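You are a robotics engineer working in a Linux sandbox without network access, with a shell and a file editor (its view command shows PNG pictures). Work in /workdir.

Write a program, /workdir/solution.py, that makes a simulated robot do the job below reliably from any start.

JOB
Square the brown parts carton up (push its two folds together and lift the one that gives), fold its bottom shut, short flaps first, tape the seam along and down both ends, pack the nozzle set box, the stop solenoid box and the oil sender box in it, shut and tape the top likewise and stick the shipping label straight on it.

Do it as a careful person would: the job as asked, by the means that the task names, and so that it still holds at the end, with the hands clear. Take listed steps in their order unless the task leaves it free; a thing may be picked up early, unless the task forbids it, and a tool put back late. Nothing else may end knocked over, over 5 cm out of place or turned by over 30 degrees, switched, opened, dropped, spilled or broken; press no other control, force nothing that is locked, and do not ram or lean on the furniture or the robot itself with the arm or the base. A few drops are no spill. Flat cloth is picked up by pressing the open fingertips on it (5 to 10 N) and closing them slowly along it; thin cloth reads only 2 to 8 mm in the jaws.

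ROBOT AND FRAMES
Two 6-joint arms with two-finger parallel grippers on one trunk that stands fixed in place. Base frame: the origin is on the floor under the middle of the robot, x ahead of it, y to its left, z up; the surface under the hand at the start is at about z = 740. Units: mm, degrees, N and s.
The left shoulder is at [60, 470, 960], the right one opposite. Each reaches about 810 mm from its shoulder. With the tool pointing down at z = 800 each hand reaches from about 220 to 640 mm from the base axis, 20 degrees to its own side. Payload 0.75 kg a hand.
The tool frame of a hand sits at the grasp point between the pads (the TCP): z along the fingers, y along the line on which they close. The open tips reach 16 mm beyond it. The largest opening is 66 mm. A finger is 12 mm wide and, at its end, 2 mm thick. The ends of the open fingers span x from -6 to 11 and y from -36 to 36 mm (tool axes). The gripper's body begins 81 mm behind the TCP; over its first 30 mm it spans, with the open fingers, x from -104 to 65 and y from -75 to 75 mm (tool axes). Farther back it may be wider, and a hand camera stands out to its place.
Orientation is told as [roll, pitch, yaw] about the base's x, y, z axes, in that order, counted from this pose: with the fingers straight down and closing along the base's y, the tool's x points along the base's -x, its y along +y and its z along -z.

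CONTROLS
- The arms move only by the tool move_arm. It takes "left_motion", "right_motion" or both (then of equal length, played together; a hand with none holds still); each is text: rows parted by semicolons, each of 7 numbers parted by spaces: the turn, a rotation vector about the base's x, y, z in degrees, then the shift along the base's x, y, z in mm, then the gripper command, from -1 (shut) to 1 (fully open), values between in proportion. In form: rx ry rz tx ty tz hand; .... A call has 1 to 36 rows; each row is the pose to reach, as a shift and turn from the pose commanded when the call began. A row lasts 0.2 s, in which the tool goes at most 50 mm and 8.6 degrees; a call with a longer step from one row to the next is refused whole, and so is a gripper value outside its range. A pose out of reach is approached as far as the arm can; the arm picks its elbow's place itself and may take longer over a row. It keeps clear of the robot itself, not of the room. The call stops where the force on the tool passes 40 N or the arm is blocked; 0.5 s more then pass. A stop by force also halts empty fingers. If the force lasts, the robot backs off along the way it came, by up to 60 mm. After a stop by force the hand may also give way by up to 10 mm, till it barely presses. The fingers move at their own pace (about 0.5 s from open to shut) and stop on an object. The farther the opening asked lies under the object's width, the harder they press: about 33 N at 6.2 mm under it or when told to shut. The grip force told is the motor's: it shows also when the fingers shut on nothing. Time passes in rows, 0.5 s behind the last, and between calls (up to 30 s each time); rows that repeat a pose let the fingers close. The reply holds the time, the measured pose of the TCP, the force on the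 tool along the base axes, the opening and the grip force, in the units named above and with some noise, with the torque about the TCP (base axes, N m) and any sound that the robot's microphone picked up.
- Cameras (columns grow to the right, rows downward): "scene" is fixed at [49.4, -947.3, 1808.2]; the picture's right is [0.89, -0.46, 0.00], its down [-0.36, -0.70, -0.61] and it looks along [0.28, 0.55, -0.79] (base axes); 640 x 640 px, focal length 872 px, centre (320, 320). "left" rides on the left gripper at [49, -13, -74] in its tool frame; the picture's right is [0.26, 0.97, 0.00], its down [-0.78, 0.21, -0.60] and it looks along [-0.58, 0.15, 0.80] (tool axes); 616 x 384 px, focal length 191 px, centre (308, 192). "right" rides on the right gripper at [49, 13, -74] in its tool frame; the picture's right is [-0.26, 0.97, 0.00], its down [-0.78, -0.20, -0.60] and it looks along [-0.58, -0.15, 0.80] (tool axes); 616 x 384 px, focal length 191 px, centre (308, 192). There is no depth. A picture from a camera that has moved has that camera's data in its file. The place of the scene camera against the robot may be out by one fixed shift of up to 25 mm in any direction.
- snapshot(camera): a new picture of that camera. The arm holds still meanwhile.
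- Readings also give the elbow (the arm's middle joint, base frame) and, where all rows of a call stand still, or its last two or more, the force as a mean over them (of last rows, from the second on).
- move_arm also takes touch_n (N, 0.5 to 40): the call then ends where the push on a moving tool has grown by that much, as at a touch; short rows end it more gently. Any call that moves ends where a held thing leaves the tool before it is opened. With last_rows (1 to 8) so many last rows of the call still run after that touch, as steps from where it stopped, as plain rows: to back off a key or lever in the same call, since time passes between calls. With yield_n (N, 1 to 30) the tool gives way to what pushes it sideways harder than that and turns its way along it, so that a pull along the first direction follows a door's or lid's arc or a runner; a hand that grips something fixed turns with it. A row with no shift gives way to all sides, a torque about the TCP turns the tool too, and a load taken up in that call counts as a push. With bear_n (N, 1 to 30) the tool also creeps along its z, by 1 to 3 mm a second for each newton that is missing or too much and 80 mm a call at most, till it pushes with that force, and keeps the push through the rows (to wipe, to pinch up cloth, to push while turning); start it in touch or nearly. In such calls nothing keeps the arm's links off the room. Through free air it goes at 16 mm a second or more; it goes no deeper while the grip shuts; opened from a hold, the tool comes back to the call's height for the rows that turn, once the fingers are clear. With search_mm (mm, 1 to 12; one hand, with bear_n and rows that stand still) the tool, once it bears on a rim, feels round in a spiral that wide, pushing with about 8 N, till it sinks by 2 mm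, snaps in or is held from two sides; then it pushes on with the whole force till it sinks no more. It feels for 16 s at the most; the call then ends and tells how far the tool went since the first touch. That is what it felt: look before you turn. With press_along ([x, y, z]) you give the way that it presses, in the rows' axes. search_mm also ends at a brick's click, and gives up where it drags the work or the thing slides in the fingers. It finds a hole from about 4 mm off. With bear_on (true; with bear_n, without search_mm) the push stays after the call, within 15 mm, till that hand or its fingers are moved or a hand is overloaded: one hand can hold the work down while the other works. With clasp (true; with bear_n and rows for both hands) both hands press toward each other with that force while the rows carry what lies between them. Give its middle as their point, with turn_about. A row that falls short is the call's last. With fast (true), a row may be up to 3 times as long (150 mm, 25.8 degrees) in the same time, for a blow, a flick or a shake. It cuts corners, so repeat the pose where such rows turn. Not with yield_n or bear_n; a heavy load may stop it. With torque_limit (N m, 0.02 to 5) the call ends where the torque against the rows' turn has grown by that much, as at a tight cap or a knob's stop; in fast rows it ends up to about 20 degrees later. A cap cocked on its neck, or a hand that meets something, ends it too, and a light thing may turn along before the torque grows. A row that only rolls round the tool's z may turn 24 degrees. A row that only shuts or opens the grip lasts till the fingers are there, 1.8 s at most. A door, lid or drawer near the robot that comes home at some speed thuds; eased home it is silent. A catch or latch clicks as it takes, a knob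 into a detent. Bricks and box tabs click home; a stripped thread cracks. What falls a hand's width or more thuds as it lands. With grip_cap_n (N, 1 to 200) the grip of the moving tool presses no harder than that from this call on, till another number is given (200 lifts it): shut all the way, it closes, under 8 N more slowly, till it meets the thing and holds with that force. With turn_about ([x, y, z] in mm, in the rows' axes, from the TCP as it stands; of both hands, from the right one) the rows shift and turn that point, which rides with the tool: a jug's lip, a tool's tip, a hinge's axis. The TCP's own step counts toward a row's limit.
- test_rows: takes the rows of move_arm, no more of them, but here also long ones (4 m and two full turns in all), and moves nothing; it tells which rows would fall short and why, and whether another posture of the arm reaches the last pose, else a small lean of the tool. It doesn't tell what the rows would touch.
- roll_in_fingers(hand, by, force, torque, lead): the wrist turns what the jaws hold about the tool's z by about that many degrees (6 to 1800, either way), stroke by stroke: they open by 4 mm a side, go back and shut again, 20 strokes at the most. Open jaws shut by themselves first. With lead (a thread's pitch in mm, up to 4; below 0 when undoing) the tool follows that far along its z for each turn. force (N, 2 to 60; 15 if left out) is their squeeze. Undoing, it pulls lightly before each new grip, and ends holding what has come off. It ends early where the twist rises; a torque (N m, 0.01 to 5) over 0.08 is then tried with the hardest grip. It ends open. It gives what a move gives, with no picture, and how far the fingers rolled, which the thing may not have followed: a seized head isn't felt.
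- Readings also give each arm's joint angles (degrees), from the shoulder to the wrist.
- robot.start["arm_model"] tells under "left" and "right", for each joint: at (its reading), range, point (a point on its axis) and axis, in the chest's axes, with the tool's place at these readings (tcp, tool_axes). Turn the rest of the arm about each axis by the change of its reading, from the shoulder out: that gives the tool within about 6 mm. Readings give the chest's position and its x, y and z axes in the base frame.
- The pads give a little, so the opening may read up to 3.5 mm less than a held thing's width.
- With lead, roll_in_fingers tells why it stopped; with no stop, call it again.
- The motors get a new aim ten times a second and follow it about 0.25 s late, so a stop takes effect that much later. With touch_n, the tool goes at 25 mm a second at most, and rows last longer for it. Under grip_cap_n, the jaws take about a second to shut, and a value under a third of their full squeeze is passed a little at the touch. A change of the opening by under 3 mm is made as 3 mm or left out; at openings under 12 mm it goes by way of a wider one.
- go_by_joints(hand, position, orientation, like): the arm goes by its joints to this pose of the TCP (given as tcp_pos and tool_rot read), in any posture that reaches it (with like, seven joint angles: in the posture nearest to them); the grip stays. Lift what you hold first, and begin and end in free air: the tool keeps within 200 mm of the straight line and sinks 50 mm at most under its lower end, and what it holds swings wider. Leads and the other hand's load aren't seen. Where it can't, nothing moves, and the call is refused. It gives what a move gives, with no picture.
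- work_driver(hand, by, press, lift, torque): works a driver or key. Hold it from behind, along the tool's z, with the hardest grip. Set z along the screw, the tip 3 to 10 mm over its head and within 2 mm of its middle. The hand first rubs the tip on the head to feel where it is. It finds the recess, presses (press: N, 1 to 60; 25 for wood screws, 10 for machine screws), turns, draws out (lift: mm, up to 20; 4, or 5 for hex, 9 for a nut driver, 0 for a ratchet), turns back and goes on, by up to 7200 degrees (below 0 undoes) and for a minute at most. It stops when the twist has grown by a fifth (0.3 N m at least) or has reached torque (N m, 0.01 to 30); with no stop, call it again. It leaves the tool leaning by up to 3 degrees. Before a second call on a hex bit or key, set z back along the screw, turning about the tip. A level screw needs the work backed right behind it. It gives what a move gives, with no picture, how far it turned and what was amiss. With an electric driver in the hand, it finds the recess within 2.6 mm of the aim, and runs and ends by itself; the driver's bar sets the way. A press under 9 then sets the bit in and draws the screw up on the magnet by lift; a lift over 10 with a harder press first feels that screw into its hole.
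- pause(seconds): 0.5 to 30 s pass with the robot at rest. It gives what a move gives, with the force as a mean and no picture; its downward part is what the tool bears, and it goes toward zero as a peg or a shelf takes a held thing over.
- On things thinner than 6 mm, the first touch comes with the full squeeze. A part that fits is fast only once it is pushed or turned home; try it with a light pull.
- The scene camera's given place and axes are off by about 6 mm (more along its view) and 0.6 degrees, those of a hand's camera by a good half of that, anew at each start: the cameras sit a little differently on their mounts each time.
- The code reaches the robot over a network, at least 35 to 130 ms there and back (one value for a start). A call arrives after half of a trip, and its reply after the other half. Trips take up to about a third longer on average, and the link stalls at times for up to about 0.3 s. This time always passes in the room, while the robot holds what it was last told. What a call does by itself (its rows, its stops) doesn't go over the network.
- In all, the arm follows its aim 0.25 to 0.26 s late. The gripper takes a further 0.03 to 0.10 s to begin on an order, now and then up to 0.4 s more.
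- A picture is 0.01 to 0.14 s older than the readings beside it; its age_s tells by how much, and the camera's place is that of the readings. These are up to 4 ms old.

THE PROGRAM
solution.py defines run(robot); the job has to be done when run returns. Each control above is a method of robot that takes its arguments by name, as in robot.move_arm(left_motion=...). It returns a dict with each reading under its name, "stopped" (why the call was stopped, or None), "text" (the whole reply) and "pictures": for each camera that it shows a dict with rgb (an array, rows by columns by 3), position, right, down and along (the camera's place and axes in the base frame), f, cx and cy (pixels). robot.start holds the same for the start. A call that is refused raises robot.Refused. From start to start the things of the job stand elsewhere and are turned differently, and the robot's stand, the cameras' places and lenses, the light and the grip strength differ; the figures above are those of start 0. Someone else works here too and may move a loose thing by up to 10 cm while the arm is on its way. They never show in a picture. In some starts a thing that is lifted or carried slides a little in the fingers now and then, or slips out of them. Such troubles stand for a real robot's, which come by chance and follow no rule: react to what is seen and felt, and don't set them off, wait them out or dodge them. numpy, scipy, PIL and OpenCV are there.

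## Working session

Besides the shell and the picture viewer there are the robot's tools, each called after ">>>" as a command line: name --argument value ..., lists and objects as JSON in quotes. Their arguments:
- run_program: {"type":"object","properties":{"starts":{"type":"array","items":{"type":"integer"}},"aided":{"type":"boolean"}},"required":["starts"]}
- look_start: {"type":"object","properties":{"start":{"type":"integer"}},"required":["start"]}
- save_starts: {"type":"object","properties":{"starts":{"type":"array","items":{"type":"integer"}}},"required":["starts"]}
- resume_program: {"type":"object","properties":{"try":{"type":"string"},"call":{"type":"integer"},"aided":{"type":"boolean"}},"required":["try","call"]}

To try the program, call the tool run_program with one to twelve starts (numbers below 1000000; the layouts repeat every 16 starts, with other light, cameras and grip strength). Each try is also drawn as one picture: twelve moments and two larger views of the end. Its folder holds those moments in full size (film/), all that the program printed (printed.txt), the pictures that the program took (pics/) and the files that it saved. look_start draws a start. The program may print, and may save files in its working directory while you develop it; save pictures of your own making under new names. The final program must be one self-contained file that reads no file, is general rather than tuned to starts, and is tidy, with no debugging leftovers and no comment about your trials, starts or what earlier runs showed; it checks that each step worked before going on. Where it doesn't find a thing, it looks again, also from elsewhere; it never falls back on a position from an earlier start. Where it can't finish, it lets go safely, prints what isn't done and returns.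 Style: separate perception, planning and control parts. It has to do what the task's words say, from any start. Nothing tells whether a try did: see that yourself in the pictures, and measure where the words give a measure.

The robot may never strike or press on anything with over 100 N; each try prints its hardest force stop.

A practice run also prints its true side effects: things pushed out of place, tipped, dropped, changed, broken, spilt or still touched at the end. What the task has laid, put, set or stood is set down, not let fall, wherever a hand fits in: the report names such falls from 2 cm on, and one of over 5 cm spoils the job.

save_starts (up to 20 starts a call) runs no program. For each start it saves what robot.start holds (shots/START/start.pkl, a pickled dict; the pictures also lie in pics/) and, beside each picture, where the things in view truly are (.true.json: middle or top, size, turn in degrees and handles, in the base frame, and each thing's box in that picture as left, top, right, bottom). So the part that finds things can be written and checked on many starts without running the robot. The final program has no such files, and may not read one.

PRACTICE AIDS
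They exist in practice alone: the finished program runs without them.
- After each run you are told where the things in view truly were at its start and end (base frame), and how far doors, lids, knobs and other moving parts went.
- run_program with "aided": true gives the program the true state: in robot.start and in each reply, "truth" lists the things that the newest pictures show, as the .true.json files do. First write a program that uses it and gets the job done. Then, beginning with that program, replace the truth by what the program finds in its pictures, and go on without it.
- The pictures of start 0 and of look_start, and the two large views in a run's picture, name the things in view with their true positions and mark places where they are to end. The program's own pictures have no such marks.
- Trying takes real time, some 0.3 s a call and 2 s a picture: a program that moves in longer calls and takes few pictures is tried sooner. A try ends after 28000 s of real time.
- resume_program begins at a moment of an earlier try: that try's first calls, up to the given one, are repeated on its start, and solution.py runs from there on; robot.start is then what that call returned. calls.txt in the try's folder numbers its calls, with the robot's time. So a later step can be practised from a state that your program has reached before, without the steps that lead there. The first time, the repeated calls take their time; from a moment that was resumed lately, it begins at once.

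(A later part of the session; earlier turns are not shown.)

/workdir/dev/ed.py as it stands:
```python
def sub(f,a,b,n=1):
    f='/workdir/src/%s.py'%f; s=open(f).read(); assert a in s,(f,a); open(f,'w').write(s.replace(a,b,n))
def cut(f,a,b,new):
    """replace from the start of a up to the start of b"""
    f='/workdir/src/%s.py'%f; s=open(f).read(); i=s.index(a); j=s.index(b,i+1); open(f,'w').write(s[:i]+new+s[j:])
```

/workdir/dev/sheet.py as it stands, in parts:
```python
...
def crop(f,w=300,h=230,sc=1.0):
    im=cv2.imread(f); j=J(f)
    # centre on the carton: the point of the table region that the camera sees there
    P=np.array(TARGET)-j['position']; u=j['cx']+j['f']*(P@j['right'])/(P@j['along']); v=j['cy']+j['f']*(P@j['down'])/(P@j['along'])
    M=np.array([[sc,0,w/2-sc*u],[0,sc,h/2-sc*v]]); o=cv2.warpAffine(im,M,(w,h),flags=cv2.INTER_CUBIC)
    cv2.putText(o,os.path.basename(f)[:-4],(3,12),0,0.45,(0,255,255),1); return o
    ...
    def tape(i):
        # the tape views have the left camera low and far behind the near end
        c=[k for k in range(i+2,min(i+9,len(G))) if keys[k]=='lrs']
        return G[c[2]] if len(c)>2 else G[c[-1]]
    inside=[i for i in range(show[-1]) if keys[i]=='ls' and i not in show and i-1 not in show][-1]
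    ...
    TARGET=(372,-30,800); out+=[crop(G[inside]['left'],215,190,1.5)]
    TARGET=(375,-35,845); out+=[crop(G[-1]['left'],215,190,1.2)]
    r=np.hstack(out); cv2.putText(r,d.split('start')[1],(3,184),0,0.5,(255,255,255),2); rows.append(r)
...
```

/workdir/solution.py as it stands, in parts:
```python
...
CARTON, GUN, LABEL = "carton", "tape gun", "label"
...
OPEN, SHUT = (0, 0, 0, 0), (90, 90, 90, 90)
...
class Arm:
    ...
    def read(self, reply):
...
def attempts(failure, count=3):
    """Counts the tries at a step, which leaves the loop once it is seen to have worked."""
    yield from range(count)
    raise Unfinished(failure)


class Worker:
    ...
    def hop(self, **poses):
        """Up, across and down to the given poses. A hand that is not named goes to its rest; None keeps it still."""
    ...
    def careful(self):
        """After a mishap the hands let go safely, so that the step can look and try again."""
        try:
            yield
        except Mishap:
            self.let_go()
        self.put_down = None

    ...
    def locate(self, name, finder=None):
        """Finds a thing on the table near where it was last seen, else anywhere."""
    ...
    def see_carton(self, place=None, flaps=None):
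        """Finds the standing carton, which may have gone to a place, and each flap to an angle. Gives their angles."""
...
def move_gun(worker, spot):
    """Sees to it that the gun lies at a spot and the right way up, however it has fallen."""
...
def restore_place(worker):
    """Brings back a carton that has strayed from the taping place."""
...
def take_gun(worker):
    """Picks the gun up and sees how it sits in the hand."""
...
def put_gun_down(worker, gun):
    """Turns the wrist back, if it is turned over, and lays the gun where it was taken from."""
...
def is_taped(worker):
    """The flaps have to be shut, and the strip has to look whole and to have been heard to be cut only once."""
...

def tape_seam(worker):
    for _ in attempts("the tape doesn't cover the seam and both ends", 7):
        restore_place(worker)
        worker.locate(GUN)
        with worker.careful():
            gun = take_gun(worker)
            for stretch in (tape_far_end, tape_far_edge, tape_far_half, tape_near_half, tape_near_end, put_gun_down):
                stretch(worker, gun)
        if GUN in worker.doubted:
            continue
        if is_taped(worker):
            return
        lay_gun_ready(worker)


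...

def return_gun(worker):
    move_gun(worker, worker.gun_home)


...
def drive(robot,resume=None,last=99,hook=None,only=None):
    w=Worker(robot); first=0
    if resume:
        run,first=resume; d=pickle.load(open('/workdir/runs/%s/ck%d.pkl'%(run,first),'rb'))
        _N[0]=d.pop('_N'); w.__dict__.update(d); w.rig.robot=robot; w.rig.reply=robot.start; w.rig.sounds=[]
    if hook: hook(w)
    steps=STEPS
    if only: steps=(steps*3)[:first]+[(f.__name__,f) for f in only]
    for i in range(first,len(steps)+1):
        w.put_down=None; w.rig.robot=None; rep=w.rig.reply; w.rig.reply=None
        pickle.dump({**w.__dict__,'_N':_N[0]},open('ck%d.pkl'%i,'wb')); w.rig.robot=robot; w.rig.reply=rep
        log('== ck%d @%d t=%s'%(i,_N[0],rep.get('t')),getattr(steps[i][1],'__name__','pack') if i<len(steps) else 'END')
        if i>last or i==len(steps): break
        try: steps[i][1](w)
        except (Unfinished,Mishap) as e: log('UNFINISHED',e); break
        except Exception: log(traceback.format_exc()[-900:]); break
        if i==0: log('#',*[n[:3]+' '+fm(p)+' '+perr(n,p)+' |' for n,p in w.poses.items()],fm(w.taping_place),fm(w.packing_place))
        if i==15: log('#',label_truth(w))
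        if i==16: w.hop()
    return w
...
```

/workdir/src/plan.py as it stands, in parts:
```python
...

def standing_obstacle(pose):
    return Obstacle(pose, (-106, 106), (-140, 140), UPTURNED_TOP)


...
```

>>> resume_program --try "185_start2010" --call 487 --aided true

```text
start 2010: the program ran to its end; ended at 1039 s after 125 calls; force stops 0; side effects: none; picture: runs/189_start2010/film.png
truly, at the start (base frame, mm): brown parts carton middle [415.0, -198.0, 742.0], turned -91.0 degrees; brown parts carton inside top [370.0, -197.0, 813.0], turned -91.0 degrees; stop solenoid box middle [366.0, 9.0, 762.0], turned 155.0 degrees; oil sender box middle [564.0, -2.0, 760.0], turned 101.0 degrees; shipping label middle [488.0, 113.0, 815.0], turned -56.0 degrees; brown parts carton back wall middle [412.0, -338.0, 751.0], turned to 178.0 degrees (shut 90.0, open 0.0); brown parts carton back top flap middle [498.0, -339.0, 751.0], turned to 0.0 degrees (shut 90.0, open 0.0); brown parts carton back bottom flap middle [326.0, -336.0, 751.0], turned to 0.0 degrees (shut 90.0, open 0.0); brown parts carton left wall middle [415.0, -168.0, 748.0], turned to 2.0 degrees (shut 90.0, open 0.0); brown parts carton front top flap middle [501.0, -199.0, 742.0], turned to 0.0 degrees (shut 90.0, open 0.0); brown parts carton left top flap middle [498.0, -169.0, 748.0], turned to 0.0 degrees (shut 90.0, open 0.0); brown parts carton front bottom flap middle [328.0, -196.0, 742.0], turned to 0.0 degrees (shut 90.0, open 0.0); brown parts carton left bottom flap middle [333.0, -166.0, 748.0], turned to 0.0 degrees (shut 90.0, open 0.0); blue tape gun middle [429.0, -536.0, 769.0], turned -2.0 degrees; leaflet middle [762.0, -343.0, 873.0],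 turned -93.0 degrees
truly, at the end (base frame, mm): brown parts carton middle [383.0, 3.0, 792.0], turned -20.0 degrees; shipping label middle [360.0, -28.0, 845.0], turned -106.0 degrees; blue tape gun middle [433.0, -549.0, 769.0], turned -6.0 degrees; brown parts carton back top flap middle [352.0, -101.0, 843.0], turned to 90.0 degrees (shut 90.0, open 0.0); brown parts carton back wall middle [339.0, -134.0, 792.0], turned to 92.5 degrees (shut 90.0, open 0.0); brown parts carton right top flap middle [423.0, -90.0, 839.0], turned to 90.0 degrees (shut 90.0, open 0.0); label feeder middle [516.0, 132.0, 777.0], turned -56.0 degrees; brown parts carton right wall middle [457.0, -101.0, 792.0], turned to 87.5 degrees (shut 90.0, open 0.0); brown parts carton front top flap middle [371.0, -31.0, 843.0], turned to 90.3 degrees (shut 90.0, open 0.0); brown parts carton left wall middle [266.0, -31.0, 792.0], turned to 87.5 degrees (shut 90.0, open 0.0)
truly, parts that move: brown parts carton back wall turns from 90 (shut) to 0 (open) degrees: 178 at the start, 92.5 to 178 on the way, 92.5 at the end; brown parts carton back top flap turns from 90 (shut) to 0 (open) degrees: 0 at the start, 0 to 90.1 on the way, 90 at the end; brown parts carton back bottom flap turns from 90 (shut) to 0 (open) degrees: 0 at the start, 0 to 0 on the way, 0 at the end; brown parts carton left wall turns from 90 (shut) to 0 (open) degrees: 2 at the start, 2 to 87.5 on the way, 87.5 at the end; brown parts carton front top flap turns from 90 (shut) to 0 (open) degrees: 0 at the start, 0 to 90.3 on the way, 90.3 at the end; brown parts carton left top flap turns from 90 (shut) to 0 (open) degrees: 0 at the start, 0 to 90 on the way, 90 at the end; brown parts carton front bottom flap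 turns from 90 (shut) to 0 (open) degrees: 0 at the start, 0 to 0 on the way, 0 at the end; brown parts carton left bottom flap turns from 90 (shut) to 0 (open) degrees: 0 at the start, 0 to 0 on the way, 0 at the end
```

```bash
cd /workdir && cut -c1-200 runs/189_start2010/log.txt
```

```text
#491 sees_standing 355,-66,-20,104,119,113,116 true 361,-66,-18 b90 f90 l90 r90 w88
#496 is_taped True 
taped True
#501 locate label 483,105,35 err -5,-8,1
#501 label_hold 8,15 
  DIP l 11,-8,117,29,55,-67 > 50,10,138,14,-51,83 978/930/961 take_label
#505 glance label right 485,111,35 err -3,-2,1
#522 aim_label -12,-3,4 true 11,43,44 y-2 t15
#555 sees_standing 354,-65,-20,83,82,119,89 true 361,-66,-18 b90 f90 l90 r90 w88
#559 find_stuck_label -10,2,5
true -7,37,0 y4 t0
#592 locate tape 555,-249,347,-1,0 err -8,-4,-2
  IKWARN#598 right [  29.   32.   35.   18.  125. -128.] 14
#610 locate tape 427,-546,-6,1,0 err -6,3,-0
```

```bash
cd /workdir && python - <<'EOF'
exec(open('/workdir/dev/ed.py').read())
cut('job','def tape_seam(worker)','def return_gun(worker)','''def lay_tape(worker):
    """Gives whether the strip was laid to its end, whatever became of the gun after that."""
    laid = False
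    with worker.careful():
        gun = take_gun(worker)
        for stretch in (tape_far_end, tape_far_edge, tape_far_half, tape_near_half, tape_near_end):
            stretch(worker, gun)
        laid = True
        put_gun_down(worker, gun)
    return laid


def lay_gun_ready(worker):
    """Sees to it that the gun lies where it was taken from, and that the carton's place is still known."""
    move_gun(worker, worker.poses[GUN])
    worker.see_carton(flaps=SHUT)


def tape_seam(worker):
    for _ in attempts("the tape doesn't cover the seam and both ends", 7):
        restore_place(worker)
        worker.locate(GUN)
        if lay_tape(worker) and is_taped(worker):
            return
        if GUN not in worker.doubted:
            lay_gun_ready(worker)


''')
sub('plan','''def standing_obstacle(pose):
    return''','''def standing_obstacle(pose):
    """The standing carton with its long flaps spread."""
    return''')
sub('dev','if i==15: log','if i==16: log'); sub('dev','if i==16: w.hop()','if i==17: w.hop()')
EOF
cat src/{geo,things,see,plan,ctl,job}.py > solution.py && python -m py_compile solution.py && diff dev/final_184.py solution.py; grep -n "def carton_obstacle" -B8 -A12 src/plan.py | tail -12
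```

```text
685,695c685,701
< def find_gun(pictures, area=WORKTOP):
<     patches = [("blue", GUN_LEVEL, 0.4, (-148, -28), (-28, -7)), ("blue", GUN_LEVEL + 26, 0.3, (14, 60), (-16, 30)),
<                ("card", GUN_LEVEL + 12, 0.4, (-15, 89), (-45, 59))]
<     pose, score = scan(pictures, patches, range(0, 360, 8), area)
<     return sure(Fit(gun_model, pose, (30, 30, 15), pictures)) if score > 0.45 else None
< 
< 
< def find_upturned_gun(pictures, area=WORKTOP):
<     patches = [("blue", GUN_LEVEL, 0.5, (-148, -50), (7, 28)), ("card", GUN_LEVEL, 0.5, (0, 80), (-58, -30))]
<     pose, score = scan(pictures, patches, range(0, 360, 8), area)
<     return sure(Fit(upturned_gun_model, pose, (30, 30, 15), pictures), 0.55) if score > 0.45 else None
---
> def gun_fits(pictures, area, side, on_edge):
>     """Fits of the gun in one of the ways in which it can lie. Card beside its handle can pass for its roll, so the best
>     pose that faces the other way is tried as well."""
>     if on_edge:
>         model, slopes = gun_on_edge_model(side), [(7,)] if side > 0 else [(20,), (0,)]
>         patches = [("blue", TABLE + 35, 0.5, (-170, -70), (-12, 12)), ("card", TABLE + 80, 0.5, (-40, 40), (-20, 20))]
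>     elif side > 0:
>         model, slopes = gun_model, [()]
>         patches = [("blue", GUN_LEVEL, 0.4, (-148, -28), (-28, -7)), ("blue", GUN_LEVEL + 26, 0.3, (14, 60), (-16, 30)),
>                    ("card", GUN_LEVEL + 12, 0.4, (-15, 89), (-45, 59))]
>     else:
>         model, slopes = upturned_gun_model, [()]
>         patches = [("blue", GUN_LEVEL, 0.5, (-148, -50), (7, 28)), ("card", GUN_LEVEL, 0.5, (0, 80), (-58, -30))]
>     best = scan(pictures, patches, range(0, 360, 8), area)
>     other = scan(pictures, patches, (best[0][2] + np.arange(96, 268, 8)) % 360, area)
>     return [Fit(model, vec(*pose, *slope), (30, 30, 15, 10)[:3 + on_edge], pictures)
>             for pose, score in (best, other) if score > 0.4 for slope in slopes]
698c704
< def find_gun_any_way(pictures, area=WORKTOP):
---
> def find_gun_any_way(pictures, area=WORKTOP, ways=((1, False), (-1, False), (1, True), (-1, True))):
700,704c706,712
<     for side, finder in ((1, find_gun), (-1, find_upturned_gun)):
<         pose = finder(pictures, area)
<         if pose is not None:
<             return vec(*pose, side, False)
<     return find_gun_on_edge(pictures, area)
---
>     fits = {fit: way for way in ways for fit in gun_fits(pictures, area, *way)}
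>     if not fits:
>         return None
>     best = max(fits, key=lambda fit: sum(fit.matched) * fit.agreement)
>     side, on_edge = fits[best]
>     pose = sure(best, 0.5, 8) if on_edge else sure(best, 0.55)
>     return None if pose is None else vec(*pose[:3], side, on_edge)
707,714c715,717
< def find_gun_on_edge(pictures, area):
<     patches = [("blue", TABLE + 35, 0.5, (-170, -70), (-12, 12)), ("card", TABLE + 80, 0.5, (-40, 40), (-20, 20))]
<     pose, score = scan(pictures, patches, range(0, 360, 8), area)
<     fits = {(side, slope): Fit(gun_on_edge_model(side), vec(*pose, slope), (30, 30, 15, 10), pictures)
<             for side, slope in ((1, 7), (-1, 20), (-1, 0))}
<     side, slope = max(fits, key=lambda key: sum(fits[key].matched))
<     found = sure(fits[side, slope], 0.5, 8) if score > 0.4 else None
<     return None if found is None else vec(*found[:3], side, True)
---
> def find_gun(pictures, area=WORKTOP):
>     found = find_gun_any_way(pictures, area, [(1, False)])
>     return None if found is None else found[:3]
1494a1498
>     """The standing carton with its long flaps spread."""
1497a1502,1508
> def carton_obstacle(pose, top):
>     """The standing carton with its flaps as they are."""
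>     corners = np.vstack([solid for _, solid in standing_carton(top)(vec(0, 0, 0, *pose[3:]))])
>     xs, ys, zs = zip(corners.min(axis=0), corners.max(axis=0))
>     return Obstacle(pose, xs, ys, zs[1])
> 
> 
1833c1844,1845
<         return room_of(self.poses, *others) + [standing_obstacle(standing)]
---
>         carton = carton_obstacle(standing, self.top) if but == GUN else standing_obstacle(standing)
>         return room_of(self.poses, *others) + [carton]
2083c2095
<     """Lifts the gun by the end of its handle in a light grip, in which it swings down."""
---
>     """Lifts the gun by the end of its handle, and lightens the grip so that it hangs straight down."""
2090c2102
<     rig.move(right=(None, None, 0), dwell=7, grip_cap_n=12)
---
>     rig.move(right=(None, None, 0), dwell=5)
2092a2105,2106
>     worker.check_grip("right", GUN_HANDLE_WIDTH)
>     rig.move(right=(None, None, 0), dwell=7, grip_cap_n=12)
2533a2548,2550
>     """The flaps have to be shut, and the strip has to look whole and to have been heard to be cut only once."""
>     if min(worker.see_carton(flaps=SHUT)[2:]) < 65 or worker.rig.sounds.count("snap") > 1:
>         return False
2543a2561,2578
> def lay_tape(worker):
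>     """Gives whether the strip was laid to its end, whatever became of the gun after that."""
>     laid = False
>     with worker.careful():
>         gun = take_gun(worker)
>         for stretch in (tape_far_end, tape_far_edge, tape_far_half, tape_near_half, tape_near_end):
>             stretch(worker, gun)
>         laid = True
>         put_gun_down(worker, gun)
>     return laid
> 
> 
> def lay_gun_ready(worker):
>     """Sees to it that the gun lies where it was taken from, and that the carton's place is still known."""
>     move_gun(worker, worker.poses[GUN])
>     worker.see_carton(flaps=SHUT)
> 
> 
2545d2579
<     """The strip has to look whole, and to have been heard to be cut only once on its way from the far wall."""
2549,2555c2583
<         with worker.careful():
<             gun = take_gun(worker)
<             for stretch in (tape_far_end, tape_far_edge, tape_far_half, tape_near_half, tape_near_end, put_gun_down):
<                 stretch(worker, gun)
<         if GUN not in worker.doubted:
<             move_gun(worker, worker.poses[GUN])
<         if min(worker.see_carton(flaps=SHUT)[2:]) > 65 and worker.rig.sounds.count("snap") < 2 and is_taped(worker):
---
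>         if lay_tape(worker) and is_taped(worker):
2556a2585,2586
>         if GUN not in worker.doubted:
>             lay_gun_ready(worker)
2690a2721
>          ("lay the tape gun aside", lay_gun_ready),
586-    """The standing carton with its flaps as they are."""
587-    corners = np.vstack([solid for _, solid in standing_carton(top)(vec(0, 0, 0, *pose[3:]))])
588-    xs, ys, zs = zip(corners.min(axis=0), corners.max(axis=0))
589-    return Obstacle(pose, xs, ys, zs[1])
590-
591-
592-# ======================================================================================
593-# Planning: the label
594-# ======================================================================================
595-
596-LabelHold = collections.namedtuple("LabelHold", "tilt swing")
597-LABEL_ASIDE = 35.0
```

>>> run_program --starts '[2012,2013,2014,2015,3008,3009]'

```text
start 2012: the program ran to its end; ended at 961 s after 575 calls; force stops 0; side effects: none; picture: runs/190_start2012/film.png
truly, at the start (base frame, mm): brown parts carton middle [381.0, -182.0, 742.0], turned -68.0 degrees; nozzle set box middle [333.0, 160.0, 756.0], turned 102.0 degrees; brown parts carton inside top [339.0, -199.0, 813.0], turned -68.0 degrees; stop solenoid box middle [358.0, 10.0, 762.0], turned -140.0 degrees; oil sender box middle [544.0, -42.0, 760.0], turned 93.0 degrees; shipping label middle [458.0, 110.0, 815.0], turned -100.0 degrees; brown parts carton left bottom flap middle [293.0, -185.0, 748.0], turned to 0.0 degrees (shut 90.0, open 0.0); brown parts carton left wall middle [369.0, -154.0, 748.0], turned to 2.0 degrees (shut 90.0, open 0.0); brown parts carton front bottom flap middle [301.0, -214.0, 742.0], turned to 0.0 degrees (shut 90.0, open 0.0); brown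 parts carton left top flap middle [446.0, -123.0, 748.0], turned to 0.0 degrees (shut 90.0, open 0.0); brown parts carton front top flap middle [461.0, -149.0, 742.0], turned to 0.0 degrees (shut 90.0, open 0.0); brown parts carton back bottom flap middle [353.0, -344.0, 751.0], turned to 0.0 degrees (shut 90.0, open 0.0); label feeder middle [491.0, 105.0, 777.0], turned -100.0 degrees; brown parts carton back wall middle [433.0, -311.0, 751.0], turned to 178.0 degrees (shut 90.0, open 0.0); brown parts carton right bottom flap middle [368.0, -370.0, 744.0], turned to -0.0 degrees (shut 90.0, open 0.0); brown parts carton right wall middle [445.0, -340.0, 744.0], turned to 2.0 degrees (shut 90.0, open 0.0)
truly, at the end (base frame, mm): brown parts carton middle [377.0, -6.0, 792.0], turned -14.0 degrees; shipping label middle [370.0, -45.0, 845.0], turned -104.0 degrees; blue tape gun middle [467.0, -520.0, 769.0], turned 30.0 degrees; brown parts carton back top flap middle [350.0, -111.0, 843.0], turned to 89.9 degrees (shut 90.0, open 0.0); brown parts carton back wall middle [341.0, -145.0, 792.0], turned to 89.5 degrees (shut 90.0, open 0.0); brown parts carton right top flap middle [424.0, -91.0, 839.0], turned to 90.0 degrees (shut 90.0, open 0.0); label feeder middle [491.0, 105.0, 777.0], turned -100.0 degrees; brown parts carton front top flap middle [369.0, -41.0, 843.0], turned to 90.3 degrees (shut 90.0, open 0.0); brown parts carton right wall middle [458.0, -100.0, 792.0], turned to 90.5 degrees (shut 90.0, open 0.0); brown parts carton left wall middle [260.0, -51.0, 792.0], turned to 90.5 degrees (shut 90.0, open 0.0)
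truly, parts that move: brown parts carton left bottom flap turns from 90 (shut) to 0 (open) degrees: 0 at the start, 0 to 172 on the way, 89.8 at the end; brown parts carton left wall turns from 90 (shut) to 0 (open) degrees: 2 at the start, 2 to 135 on the way, 90.5 at the end; brown parts carton front bottom flap turns from 90 (shut) to 0 (open) degrees: 0 at the start, 0 to 90.7 on the way, 90.1 at the end; brown parts carton left top flap turns from 90 (shut) to 0 (open) degrees: 0 at the start, 0 to 132.1 on the way, 90 at the end; brown parts carton front top flap turns from 90 (shut) to 0 (open) degrees: 0 at the start, -111.5 to 91.1 on the way, 90.3 at the end; brown parts carton back bottom flap turns from 90 (shut) to 0 (open) degrees: 0 at the start, 0 to 90.7 on the way, 90 at the end; brown parts carton back wall turns from 90 (shut) to 0 (open) degrees: 178 at the start, 45 to 178 on the way, 89.5 at the end; brown parts carton right bottom flap turns from 90 (shut) to 0 (open) degrees: -0 at the start, -0 to 172 on the way, 89.7 at the end
The carton is packed, taped and labelled.

start 2013: the program ran to its end; ended at 1039 s after 654 calls; force stops 0; side effects: none; picture: runs/190_start2013/film.png
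truly, at the start (base frame, mm): nozzle set box middle [323.0, 403.0, 756.0], turned 137.0 degrees; brown parts carton inside top [322.0, -75.0, 813.0], turned -20.0 degrees; stop solenoid box middle [543.0, 161.0, 762.0], turned -83.0 degrees; oil sender box middle [401.0, 122.0, 760.0], turned 15.0 degrees; shipping label middle [382.0, 253.0, 815.0], turned -98.0 degrees; brown parts carton left bottom flap middle [281.0, -100.0, 748.0], turned to 0.0 degrees (shut 90.0, open 0.0); brown parts carton left wall middle [309.0, -23.0, 748.0], turned to 2.0 degrees (shut 90.0, open 0.0); brown parts carton front bottom flap middle [307.0, -114.0, 742.0], turned to 0.0 degrees (shut 90.0, open 0.0); brown parts carton back wall middle [469.0, -82.0, 751.0], turned to 178.0 degrees (shut 90.0, open 0.0); brown parts carton back bottom flap middle [439.0, -163.0, 751.0], turned to 0.0 degrees (shut 90.0, open 0.0); brown parts carton left top flap middle [338.0, 55.0, 748.0], turned to 0.0 degrees (shut 90.0, open 0.0); brown parts carton front top flap middle [367.0, 48.0, 742.0], turned to 0.0 degrees (shut 90.0, open 0.0); label feeder middle [414.0, 249.0, 777.0], turned -98.0 degrees; brown parts carton back top flap middle [499.0, -1.0, 751.0], turned to 0.0 degrees (shut 90.0, open 0.0); blue tape gun middle [431.0, -341.0, 769.0], turned -10.0 degrees
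truly, at the end (base frame, mm): brown parts carton middle [386.0, -8.0, 792.0], turned -21.0 degrees; shipping label middle [375.0, -44.0, 845.0], turned -112.0 degrees; label feeder middle [414.0, 249.0, 777.0], turned -98.0 degrees; blue tape gun middle [433.0, -337.0, 769.0], turned -10.0 degrees; brown parts carton back top flap middle [349.0, -110.0, 843.0], turned to 90.0 degrees (shut 90.0, open 0.0); brown parts carton back wall middle [336.0, -143.0, 792.0], turned to 91.4 degrees (shut 90.0, open 0.0); brown parts carton right top flap middle [422.0, -100.0, 839.0], turned to 90.0 degrees (shut 90.0, open 0.0); brown parts carton left top flap middle [300.0, -51.0, 839.0], turned to 90.0 degrees (shut 90.0, open 0.0); brown parts carton right wall middle [456.0, -113.0, 792.0], turned to 88.6 degrees (shut 90.0, open 0.0); brown parts carton front top flap middle [373.0, -41.0, 843.0], turned to 90.3 degrees (shut 90.0, open 0.0); brown parts carton left wall middle [266.0, -39.0, 792.0], turned to 88.6 degrees (shut 90.0, open 0.0)
truly, parts that move: brown parts carton left bottom flap turns from 90 (shut) to 0 (open) degrees: 0 at the start, 0 to 172 on the way, 89.8 at the end; brown parts carton left wall turns from 90 (shut) to 0 (open) degrees: 2 at the start, 2 to 135 on the way, 88.6 at the end; brown parts carton front bottom flap turns from 90 (shut) to 0 (open) degrees: 0 at the start, -1.3 to 90.5 on the way, 90 at the end; brown parts carton back wall turns from 90 (shut) to 0 (open) degrees: 178 at the start, 45 to 178 on the way, 91.4 at the end; brown parts carton back bottom flap turns from 90 (shut) to 0 (open) degrees: 0 at the start, -1.5 to 90.5 on the way, 90.1 at the end; brown parts carton left top flap turns from 90 (shut) to 0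 (open) degrees: 0 at the start, 0 to 133.4 on the way, 90 at the end; brown parts carton front top flap turns from 90 (shut) to 0 (open) degrees: 0 at the start, -111.9 to 90.8 on the way, 90.3 at the end; brown parts carton back top flap turns from 90 (shut) to 0 (open) degrees: 0 at the start, -114 to 90.3 on the way, 90 at the end
The carton is packed, taped and labelled.

start 2014: the program ran to its end; ended at 998 s after 593 calls; force stops 0; side effects: none; picture: runs/190_start2014/film.png
truly, at the start (base frame, mm): brown parts carton middle [485.0, -197.0, 742.0], turned -71.0 degrees; nozzle set box middle [360.0, -23.0, 756.0], turned -163.0 degrees; brown parts carton inside top [443.0, -212.0, 813.0], turned -71.0 degrees; stop solenoid box middle [532.0, 26.0, 762.0], turned -20.0 degrees; oil sender box middle [333.0, 110.0, 760.0], turned -141.0 degrees; shipping label middle [432.0, 165.0, 815.0], turned -108.0 degrees; brown parts carton back bottom flap middle [450.0, -358.0, 751.0], turned to 0.0 degrees (shut 90.0, open 0.0); brown parts carton right bottom flap middle [464.0, -385.0, 744.0], turned to -0.0 degrees (shut 90.0, open 0.0); brown parts carton front bottom flap middle [404.0, -226.0, 742.0], turned to 0.0 degrees (shut 90.0, open 0.0); brown parts carton back wall middle [532.0, -329.0, 751.0], turned to 178.0 degrees (shut 90.0, open 0.0); brown parts carton left bottom flap middle [397.0, -196.0, 748.0], turned to 0.0 degrees (shut 90.0, open 0.0); label feeder middle [463.0, 155.0, 777.0], turned -108.0 degrees; brown parts carton right wall middle [542.0, -358.0, 744.0], turned to 2.0 degrees (shut 90.0, open 0.0); brown parts carton left wall middle [475.0, -169.0, 748.0], turned to 2.0 degrees (shut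 90.0, open 0.0); brown parts carton back top flap middle [613.0, -300.0, 751.0], turned to 0.0 degrees (shut 90.0, open 0.0); blue tape gun middle [469.0, -552.0, 769.0], turned 17.0 degrees
truly, at the end (base frame, mm): brown parts carton middle [385.0, -5.0, 792.0], turned -20.0 degrees; shipping label middle [374.0, -39.0, 845.0], turned -111.0 degrees; label feeder middle [463.0, 155.0, 777.0], turned -108.0 degrees; brown parts carton back top flap middle [351.0, -108.0, 843.0], turned to 90.0 degrees (shut 90.0, open 0.0); brown parts carton back wall middle [339.0, -141.0, 792.0], turned to 91.9 degrees (shut 90.0, open 0.0); blue tape gun middle [485.0, -550.0, 769.0], turned 16.0 degrees; brown parts carton right top flap middle [423.0, -97.0, 839.0], turned to 90.0 degrees (shut 90.0, open 0.0); brown parts carton left top flap middle [300.0, -49.0, 839.0], turned to 90.0 degrees (shut 90.0, open 0.0); brown parts carton right wall middle [457.0, -109.0, 792.0], turned to 88.1 degrees (shut 90.0, open 0.0); brown parts carton front top flap middle [372.0, -38.0, 843.0], turned to 90.3 degrees (shut 90.0, open 0.0); brown parts carton left wall middle [266.0, -38.0, 792.0], turned to 88.1 degrees (shut 90.0, open 0.0)
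truly, parts that move: brown parts carton back bottom flap turns from 90 (shut) to 0 (open) degrees: 0 at the start, -1.5 to 90.6 on the way, 90 at the end; brown parts carton right bottom flap turns from 90 (shut) to 0 (open) degrees: -0 at the start, -0 to 172 on the way, 89.7 at the end; brown parts carton front bottom flap turns from 90 (shut) to 0 (open) degrees: 0 at the start, -1.5 to 90.6 on the way, 90 at the end; brown parts carton back wall turns from 90 (shut) to 0 (open) degrees: 178 at the start, 45 to 178 on the way, 91.9 at the end; brown parts carton left bottom flap turns from 90 (shut) to 0 (open) degrees: 0 at the start, 0 to 172 on the way, 89.9 at the end; brown parts carton right wall turns from 90 (shut) to 0 (open) degrees: 2 at the start, 2 to 135 on the way, 88.1 at the end; brown parts carton left wall turns from 90 (shut) to 0 (open) degrees: 2 at the start, 2 to 135 on the way, 88.1 at the end; brown parts carton back top flap turns from 90 (shut) to 0 (open) degrees: 0 at the start, -112.8 to 90.3 on the way, 90 at the end
The carton is packed, taped and labelled.

start 2015: the program ran to its end; ended at 951 s after 585 calls; force stops 0; side effects: none; picture: runs/190_start2015/film.png
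truly, at the start (base frame, mm): brown parts carton middle [409.0, -259.0, 742.0], turned -85.0 degrees; nozzle set box middle [376.0, 8.0, 756.0], turned 160.0 degrees; brown parts carton inside top [365.0, -263.0, 813.0], turned -85.0 degrees; stop solenoid box middle [298.0, -121.0, 762.0], turned -98.0 degrees; oil sender box middle [360.0, 147.0, 760.0], turned 133.0 degrees; shipping label middle [523.0, 23.0, 815.0], turned -91.0 degrees; brown parts carton back bottom flap middle [335.0, -406.0, 751.0], turned to 0.0 degrees (shut 90.0, open 0.0); brown parts carton back wall middle [421.0, -398.0, 751.0], turned to 178.0 degrees (shut 90.0, open 0.0); brown parts carton right bottom flap middle [342.0, -435.0, 744.0], turned to -0.0 degrees (shut 90.0, open 0.0); brown parts carton right wall middle [424.0, -429.0, 744.0], turned to 2.0 degrees (shut 90.0, open 0.0); brown parts carton back top flap middle [507.0, -391.0, 751.0], turned to 0.0 degrees (shut 90.0, open 0.0); brown parts carton front bottom flap middle [323.0, -266.0, 742.0], turned to 0.0 degrees (shut 90.0, open 0.0); brown parts carton right top flap middle [506.0, -421.0, 744.0], turned to -0.0 degrees (shut 90.0, open 0.0); brown parts carton left bottom flap middle [325.0, -236.0, 748.0], turned to 0.0 degrees (shut 90.0, open 0.0); brown parts carton left wall middle [407.0, -229.0, 748.0], turned to 2.0 degrees (shut 90.0, open 0.0); brown parts carton front top flap middle [495.0, -252.0, 742.0], turned to 0.0 degrees (shut 90.0, open 0.0)
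truly, at the end (base frame, mm): brown parts carton middle [384.0, -20.0, 792.0], turned -21.0 degrees; shipping label middle [375.0, -57.0, 845.0], turned -109.0 degrees; brown parts carton back top flap middle [351.0, -123.0, 843.0], turned to 89.9 degrees (shut 90.0, open 0.0); brown parts carton back wall middle [339.0, -156.0, 792.0], turned to 92.5 degrees (shut 90.0, open 0.0); brown parts carton left top flap middle [300.0, -63.0, 839.0], turned to 90.0 degrees (shut 90.0, open 0.0); brown parts carton right wall middle [457.0, -124.0, 792.0], turned to 87.5 degrees (shut 90.0, open 0.0); brown parts carton front top flap middle [371.0, -53.0, 843.0], turned to 90.4 degrees (shut 90.0, open 0.0); blue tape gun middle [404.0, -688.0, 769.0], turned 3.0 degrees; brown parts carton left wall middle [266.0, -52.0, 792.0], turned to 87.5 degrees (shut 90.0, open 0.0)
truly, parts that move: brown parts carton back bottom flap turns from 90 (shut) to 0 (open) degrees: 0 at the start, 0 to 90.5 on the way, 90 at the end; brown parts carton back wall turns from 90 (shut) to 0 (open) degrees: 178 at the start, 45 to 178 on the way, 92.5 at the end; brown parts carton right bottom flap turns from 90 (shut) to 0 (open) degrees: -0 at the start, -0 to 172 on the way, 89.7 at the end; brown parts carton right wall turns from 90 (shut) to 0 (open) degrees: 2 at the start, 2 to 135 on the way, 87.5 at the end; brown parts carton back top flap turns from 90 (shut) to 0 (open) degrees: 0 at the start, -115.8 to 90.3 on the way, 89.9 at the end; brown parts carton front bottom flap turns from 90 (shut) to 0 (open) degrees: 0 at the start, 0 to 90.6 on the way, 90 at the end; brown parts carton right top flap turns from 90 (shut) to 0 (open) degrees: -0 at the start, -0 to 130.2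 on the way, 90 at the end; brown parts carton left bottom flap turns from 90 (shut) to 0 (open) degrees: 0 at the start, 0 to 172 on the way, 89.8 at the end
The carton is packed, taped and labelled.

start 3008: the program ran to its end; ended at 972 s after 595 calls; force stops 0; side effects: none; picture: runs/190_start3008/film.png
truly, at the start (base frame, mm): brown parts carton middle [366.0, -256.0, 742.0], turned -79.0 degrees; nozzle set box middle [282.0, 13.0, 756.0], turned -82.0 degrees; brown parts carton inside top [322.0, -265.0, 813.0], turned -79.0 degrees; stop solenoid box middle [376.0, 9.0, 762.0], turned -95.0 degrees; oil sender box middle [370.0, 155.0, 760.0], turned -25.0 degrees; shipping label middle [541.0, 13.0, 815.0], turned -116.0 degrees; brown parts carton back wall middle [392.0, -394.0, 751.0], turned to 178.0 degrees (shut 90.0, open 0.0); brown parts carton back top flap middle [477.0, -378.0, 751.0], turned to 0.0 degrees (shut 90.0, open 0.0); brown parts carton right wall middle [397.0, -424.0, 744.0], turned to 2.0 degrees (shut 90.0, open 0.0); brown parts carton right top flap middle [478.0, -408.0, 744.0], turned to -0.0 degrees (shut 90.0, open 0.0); brown parts carton back bottom flap middle [307.0, -410.0, 751.0], turned to 0.0 degrees (shut 90.0, open 0.0); brown parts carton front top flap middle [451.0, -240.0, 742.0], turned to 0.0 degrees (shut 90.0, open 0.0); brown parts carton right bottom flap middle [316.0, -439.0, 744.0], turned to -0.0 degrees (shut 90.0, open 0.0); brown parts carton left wall middle [360.0, -227.0, 748.0], turned to 2.0 degrees (shut 90.0, open 0.0); brown parts carton left top flap middle [441.0, -211.0, 748.0], turned to 0.0 degrees (shut 90.0, open 0.0); brown parts carton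 front bottom flap middle [281.0, -272.0, 742.0], turned to 0.0 degrees (shut 90.0, open 0.0)
truly, at the end (base frame, mm): brown parts carton middle [382.0, -10.0, 792.0], turned -21.0 degrees; shipping label middle [374.0, -48.0, 845.0], turned -112.0 degrees; brown parts carton back top flap middle [349.0, -112.0, 843.0], turned to 89.9 degrees (shut 90.0, open 0.0); brown parts carton back wall middle [336.0, -146.0, 792.0], turned to 92.7 degrees (shut 90.0, open 0.0); blue tape gun middle [465.0, -592.0, 769.0], turned -4.0 degrees; brown parts carton right top flap middle [420.0, -103.0, 839.0], turned to 90.0 degrees (shut 90.0, open 0.0); brown parts carton left top flap middle [298.0, -52.0, 839.0], turned to 90.0 degrees (shut 90.0, open 0.0); brown parts carton right wall middle [454.0, -115.0, 792.0], turned to 87.3 degrees (shut 90.0, open 0.0); brown parts carton front top flap middle [369.0, -43.0, 843.0], turned to 90.3 degrees (shut 90.0, open 0.0); brown parts carton left wall middle [264.0, -41.0, 792.0], turned to 87.3 degrees (shut 90.0, open 0.0)
truly, parts that move: brown parts carton back wall turns from 90 (shut) to 0 (open) degrees: 178 at the start, 45 to 178 on the way, 92.7 at the end; brown parts carton back top flap turns from 90 (shut) to 0 (open) degrees: 0 at the start, -114.6 to 90.4 on the way, 89.9 at the end; brown parts carton right wall turns from 90 (shut) to 0 (open) degrees: 2 at the start, 2 to 135 on the way, 87.3 at the end; brown parts carton right top flap turns from 90 (shut) to 0 (open) degrees: -0 at the start, -0 to 130.3 on the way, 90 at the end; brown parts carton back bottom flap turns from 90 (shut) to 0 (open) degrees: 0 at the start, -0.8 to 90.4 on the way, 90 at the end; brown parts carton front top flap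 turns from 90 (shut) to 0 (open) degrees: 0 at the start, -115.7 to 90.4 on the way, 90.3 at the end; brown parts carton right bottom flap turns from 90 (shut) to 0 (open) degrees: -0 at the start, -0 to 172 on the way, 89.7 at the end; brown parts carton left wall turns from 90 (shut) to 0 (open) degrees: 2 at the start, 2 to 135 on the way, 87.3 at the end
The carton is packed, taped and labelled.

start 3009: the program ran to its end; ended at 925 s after 536 calls; force stops 0; side effects: none; picture: runs/190_start3009/film.png
truly, at the start (base frame, mm): brown parts carton middle [470.0, -94.0, 742.0], turned -68.0 degrees; nozzle set box middle [361.0, 281.0, 756.0], turned -170.0 degrees; brown parts carton inside top [429.0, -111.0, 813.0], turned -68.0 degrees; stop solenoid box middle [346.0, 110.0, 762.0], turned -40.0 degrees; oil sender box middle [544.0, 86.0, 760.0], turned -159.0 degrees; shipping label middle [517.0, 198.0, 815.0], turned -91.0 degrees; brown parts carton left bottom flap middle [382.0, -97.0, 748.0], turned to 0.0 degrees (shut 90.0, open 0.0); brown parts carton front bottom flap middle [390.0, -127.0, 742.0], turned to 0.0 degrees (shut 90.0, open 0.0); brown parts carton left wall middle [459.0, -66.0, 748.0], turned to 2.0 degrees (shut 90.0, open 0.0); brown parts carton back bottom flap middle [443.0, -256.0, 751.0], turned to 0.0 degrees (shut 90.0, open 0.0); brown parts carton left top flap middle [535.0, -35.0, 748.0], turned to 0.0 degrees (shut 90.0, open 0.0); brown parts carton back wall middle [523.0, -223.0, 751.0], turned to 178.0 degrees (shut 90.0, open 0.0); brown parts carton right bottom flap middle [458.0, -283.0, 744.0], turned to -0.0 degrees (shut 90.0, open 0.0); brown parts carton front top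 flap middle [550.0, -61.0, 742.0], turned to 0.0 degrees (shut 90.0, open 0.0); brown parts carton right wall middle [535.0, -251.0, 744.0], turned to 2.0 degrees (shut 90.0, open 0.0); brown parts carton back top flap middle [603.0, -191.0, 751.0], turned to 0.0 degrees (shut 90.0, open 0.0)
truly, at the end (base frame, mm): brown parts carton middle [376.0, 0.0, 792.0], turned -20.0 degrees; shipping label middle [366.0, -35.0, 845.0], turned -109.0 degrees; brown parts carton back top flap middle [344.0, -103.0, 843.0], turned to 89.9 degrees (shut 90.0, open 0.0); brown parts carton back wall middle [332.0, -137.0, 792.0], turned to 91.9 degrees (shut 90.0, open 0.0); blue tape gun middle [506.0, -512.0, 769.0], turned -16.0 degrees; brown parts carton right top flap middle [416.0, -92.0, 839.0], turned to 90.0 degrees (shut 90.0, open 0.0); label feeder middle [550.0, 197.0, 777.0], turned -91.0 degrees; brown parts carton left top flap middle [292.0, -45.0, 839.0], turned to 90.0 degrees (shut 90.0, open 0.0); brown parts carton right wall middle [450.0, -103.0, 792.0], turned to 88.1 degrees (shut 90.0, open 0.0); brown parts carton front top flap middle [364.0, -34.0, 843.0], turned to 90.3 degrees (shut 90.0, open 0.0); brown parts carton left wall middle [258.0, -34.0, 792.0], turned to 88.1 degrees (shut 90.0, open 0.0)
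truly, parts that move: brown parts carton left bottom flap turns from 90 (shut) to 0 (open) degrees: 0 at the start, 0 to 172 on the way, 89.8 at the end; brown parts carton front bottom flap turns from 90 (shut) to 0 (open) degrees: 0 at the start, -1.5 to 90.6 on the way, 90.2 at the end; brown parts carton left wall turns from 90 (shut) to 0 (open) degrees: 2 at the start, 2 to 135 on the way, 88.1 at the end; brown parts carton back bottom flap turns from 90 (shut) to 0 (open) degrees: 0 at the start, -1.5 to 90.5 on the way, 90 at the end; brown parts carton left top flap turns from 90 (shut) to 0 (open) degrees: 0 at the start, 0 to 133.8 on the way, 90 at the end; brown parts carton back wall turns from 90 (shut) to 0 (open) degrees: 178 at the start, 45 to 178 on the way, 91.9 at the end; brown parts carton right bottom flap turns from 90 (shut) to 0 (open) degrees: -0 at the start, -0 to 172 on the way, 89.9 at the end; brown parts carton front top flap turns from 90 (shut) to 0 (open) degrees: 0 at the start, -113.9 to 90.4 on the way, 90.3 at the end
The carton is packed, taped and labelled.
```

```bash
cd /workdir && cp solution.py dev/final_190.py && python - <<'EOF'
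s=open('dev/sheet.py').read()
s=s.replace("return G[c[2]] if len(c)>2 else G[c[-1]]","return G[c[1]]")
s=s.replace("out+=[crop(G[-1]['left'],215,190,1.2)]","out+=[crop(G[-2]['left'],215,190,1.2)]")
open('dev/sheet.py','w').write(s)
EOF
python dev/sheet.py runs/190_start{2012,2013,2014,2015,3008,3009}
```

```text
runs/190_start2012 tapings 2 ['223_left.png', '478_left.png']
runs/190_start2013 tapings 2 ['309_left.png', '553_left.png']Traceback (most recent call last):
  File "/workdir/dev/sheet.py", line 37, in <module>
    TARGET=(375,-35,845); out+=[crop(G[-2]['left'],215,190,1.2)]
                                     ~~~~~^^^^^^^^
KeyError: 'left'
```

View /tmp/m.png

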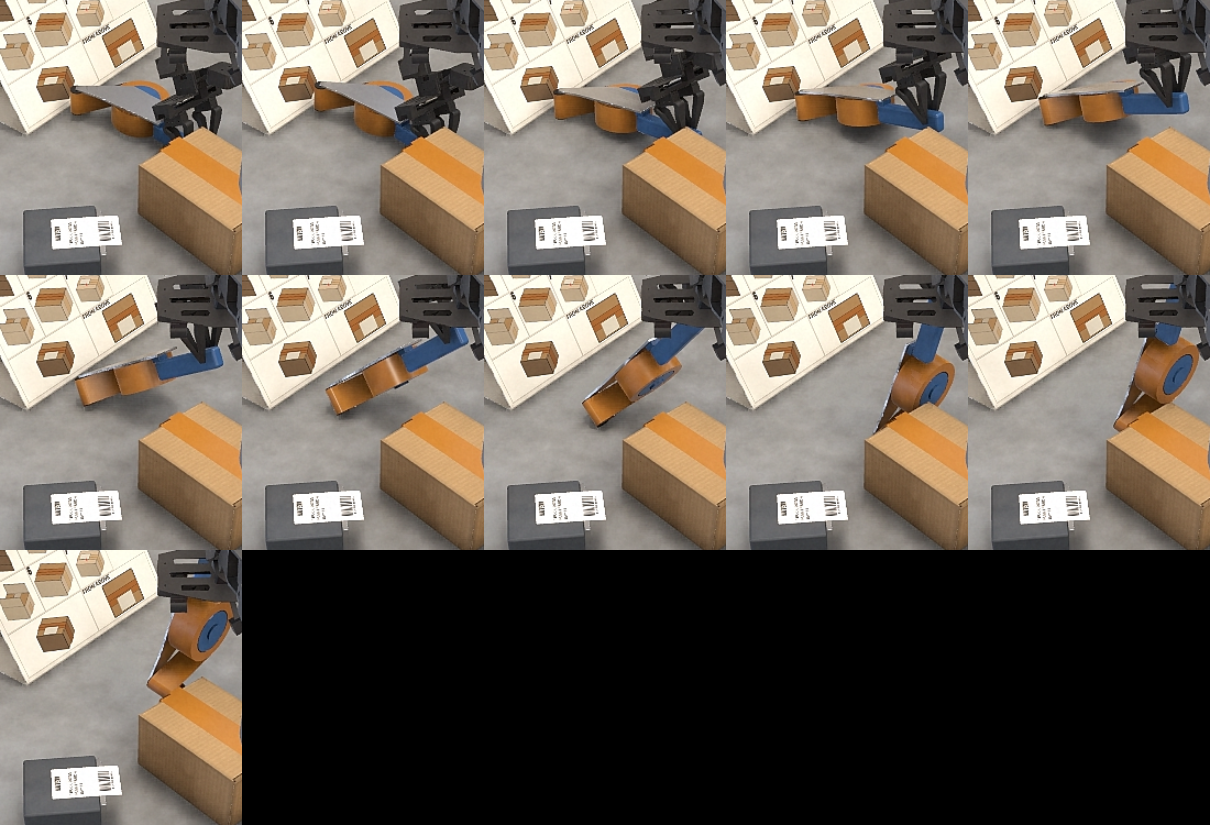

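```bash
cd /workdir; cat dev/sheet.py; cmp solution.py dev/final_190.py && echo same; ls runs | tail -12
```

```text
import sys,glob,os,json,numpy as np,cv2
def groups(d):
    fs=sorted(glob.glob(d+'/pics/*.png'),key=lambda f:int(os.path.basename(f).split('_')[0]))
    G=[];cur={}
    for f in fs:
        cam=os.path.basename(f)[:-4].split('_')[1]
        if cam in cur: G.append(cur);cur={}
        cur[cam]=f
        if cam=='scene': G.append(cur);cur={}
    return G
def J(f): return json.load(open(f[:-4]+'.json'))
def crop(f,w=300,h=230,sc=1.0):
    im=cv2.imread(f); j=J(f)
    # centre on the carton: the point of the table region that the camera sees there
    P=np.array(TARGET)-j['position']; u=j['cx']+j['f']*(P@j['right'])/(P@j['along']); v=j['cy']+j['f']*(P@j['down'])/(P@j['along'])
    M=np.array([[sc,0,w/2-sc*u],[0,sc,h/2-sc*v]]); o=cv2.warpAffine(im,M,(w,h),flags=cv2.INTER_CUBIC)
    cv2.putText(o,os.path.basename(f)[:-4],(3,12),0,0.45,(0,255,255),1); return o
rows=[]
for d in sys.argv[1:]:
    G=groups(d); keys=[''.join(sorted(k[0] for k in g)) for g in G]
    show=[i for i in range(len(G)-1) if keys[i]=='ls' and keys[i+1]=='ls' and keys[i-1]=='rs']
    out=[]
    firsts=[]
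    for i in show:
        k=i+2
        firsts.append(k)
    print(d,'tapings',len(show),[os.path.basename(G[i]['left']) for i in show])
    def tape(i):
        # the tape views have the left camera low and far behind the near end
        c=[k for k in range(i+2,min(i+9,len(G))) if keys[k]=='lrs']
        return G[c[1]]
    inside=[i for i in range(show[-1]) if keys[i]=='ls' and i not in show and i-1 not in show][-1]
    bot=[i for i in show if i<inside][-1]
    for g,z in ((tape(bot),850),(tape(show[-1]),810)):
        TARGET=(375,-35,z); out+=[crop(g['left'],215,190,1.3),crop(g['right'],215,190,1.0)]
    TARGET=(372,-30,800); out+=[crop(G[inside]['left'],215,190,1.5)]
    TARGET=(375,-35,845); out+=[crop(G[-2]['left'],215,190,1.2)]
    r=np.hstack(out); cv2.putText(r,d.split('start')[1],(3,184),0,0.5,(255,255,255),2); rows.append(r)
cv2.imwrite('/tmp/m.png',np.vstack(rows))
same
185_start2010
185_start2011
186_start2010
187_start2010
188_start2010
189_start2010
190_start2012
190_start2013
190_start2014
190_start2015
190_start3008
190_start3009
```

```bash
cd /workdir; sed -i "s/out+=\[crop(G\[-2\]\['left'\],215,190,1.2)\]/last=[g for g in G if 'left' in g][-1]; out+=[crop(last['left'],215,190,1.2)]/" dev/sheet.py; rm -f /tmp/m.png; python dev/sheet.py runs/190_start{2012,2013,2014,2015,3008,3009}; ls runs/190_start2012
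```

```text
runs/190_start2012 tapings 2 ['223_left.png', '478_left.png']
runs/190_start2013 tapings 2 ['309_left.png', '553_left.png']
runs/190_start2014 tapings 2 ['214_left.png', '503_left.png']
runs/190_start2015 tapings 2 ['234_left.png', '500_left.png']
runs/190_start3008 tapings 2 ['218_left.png', '506_left.png']
runs/190_start3009 tapings 2 ['182_left.png', '449_left.png']
calls.txt
film
film.png
pics
printed.txt
solution.py
```

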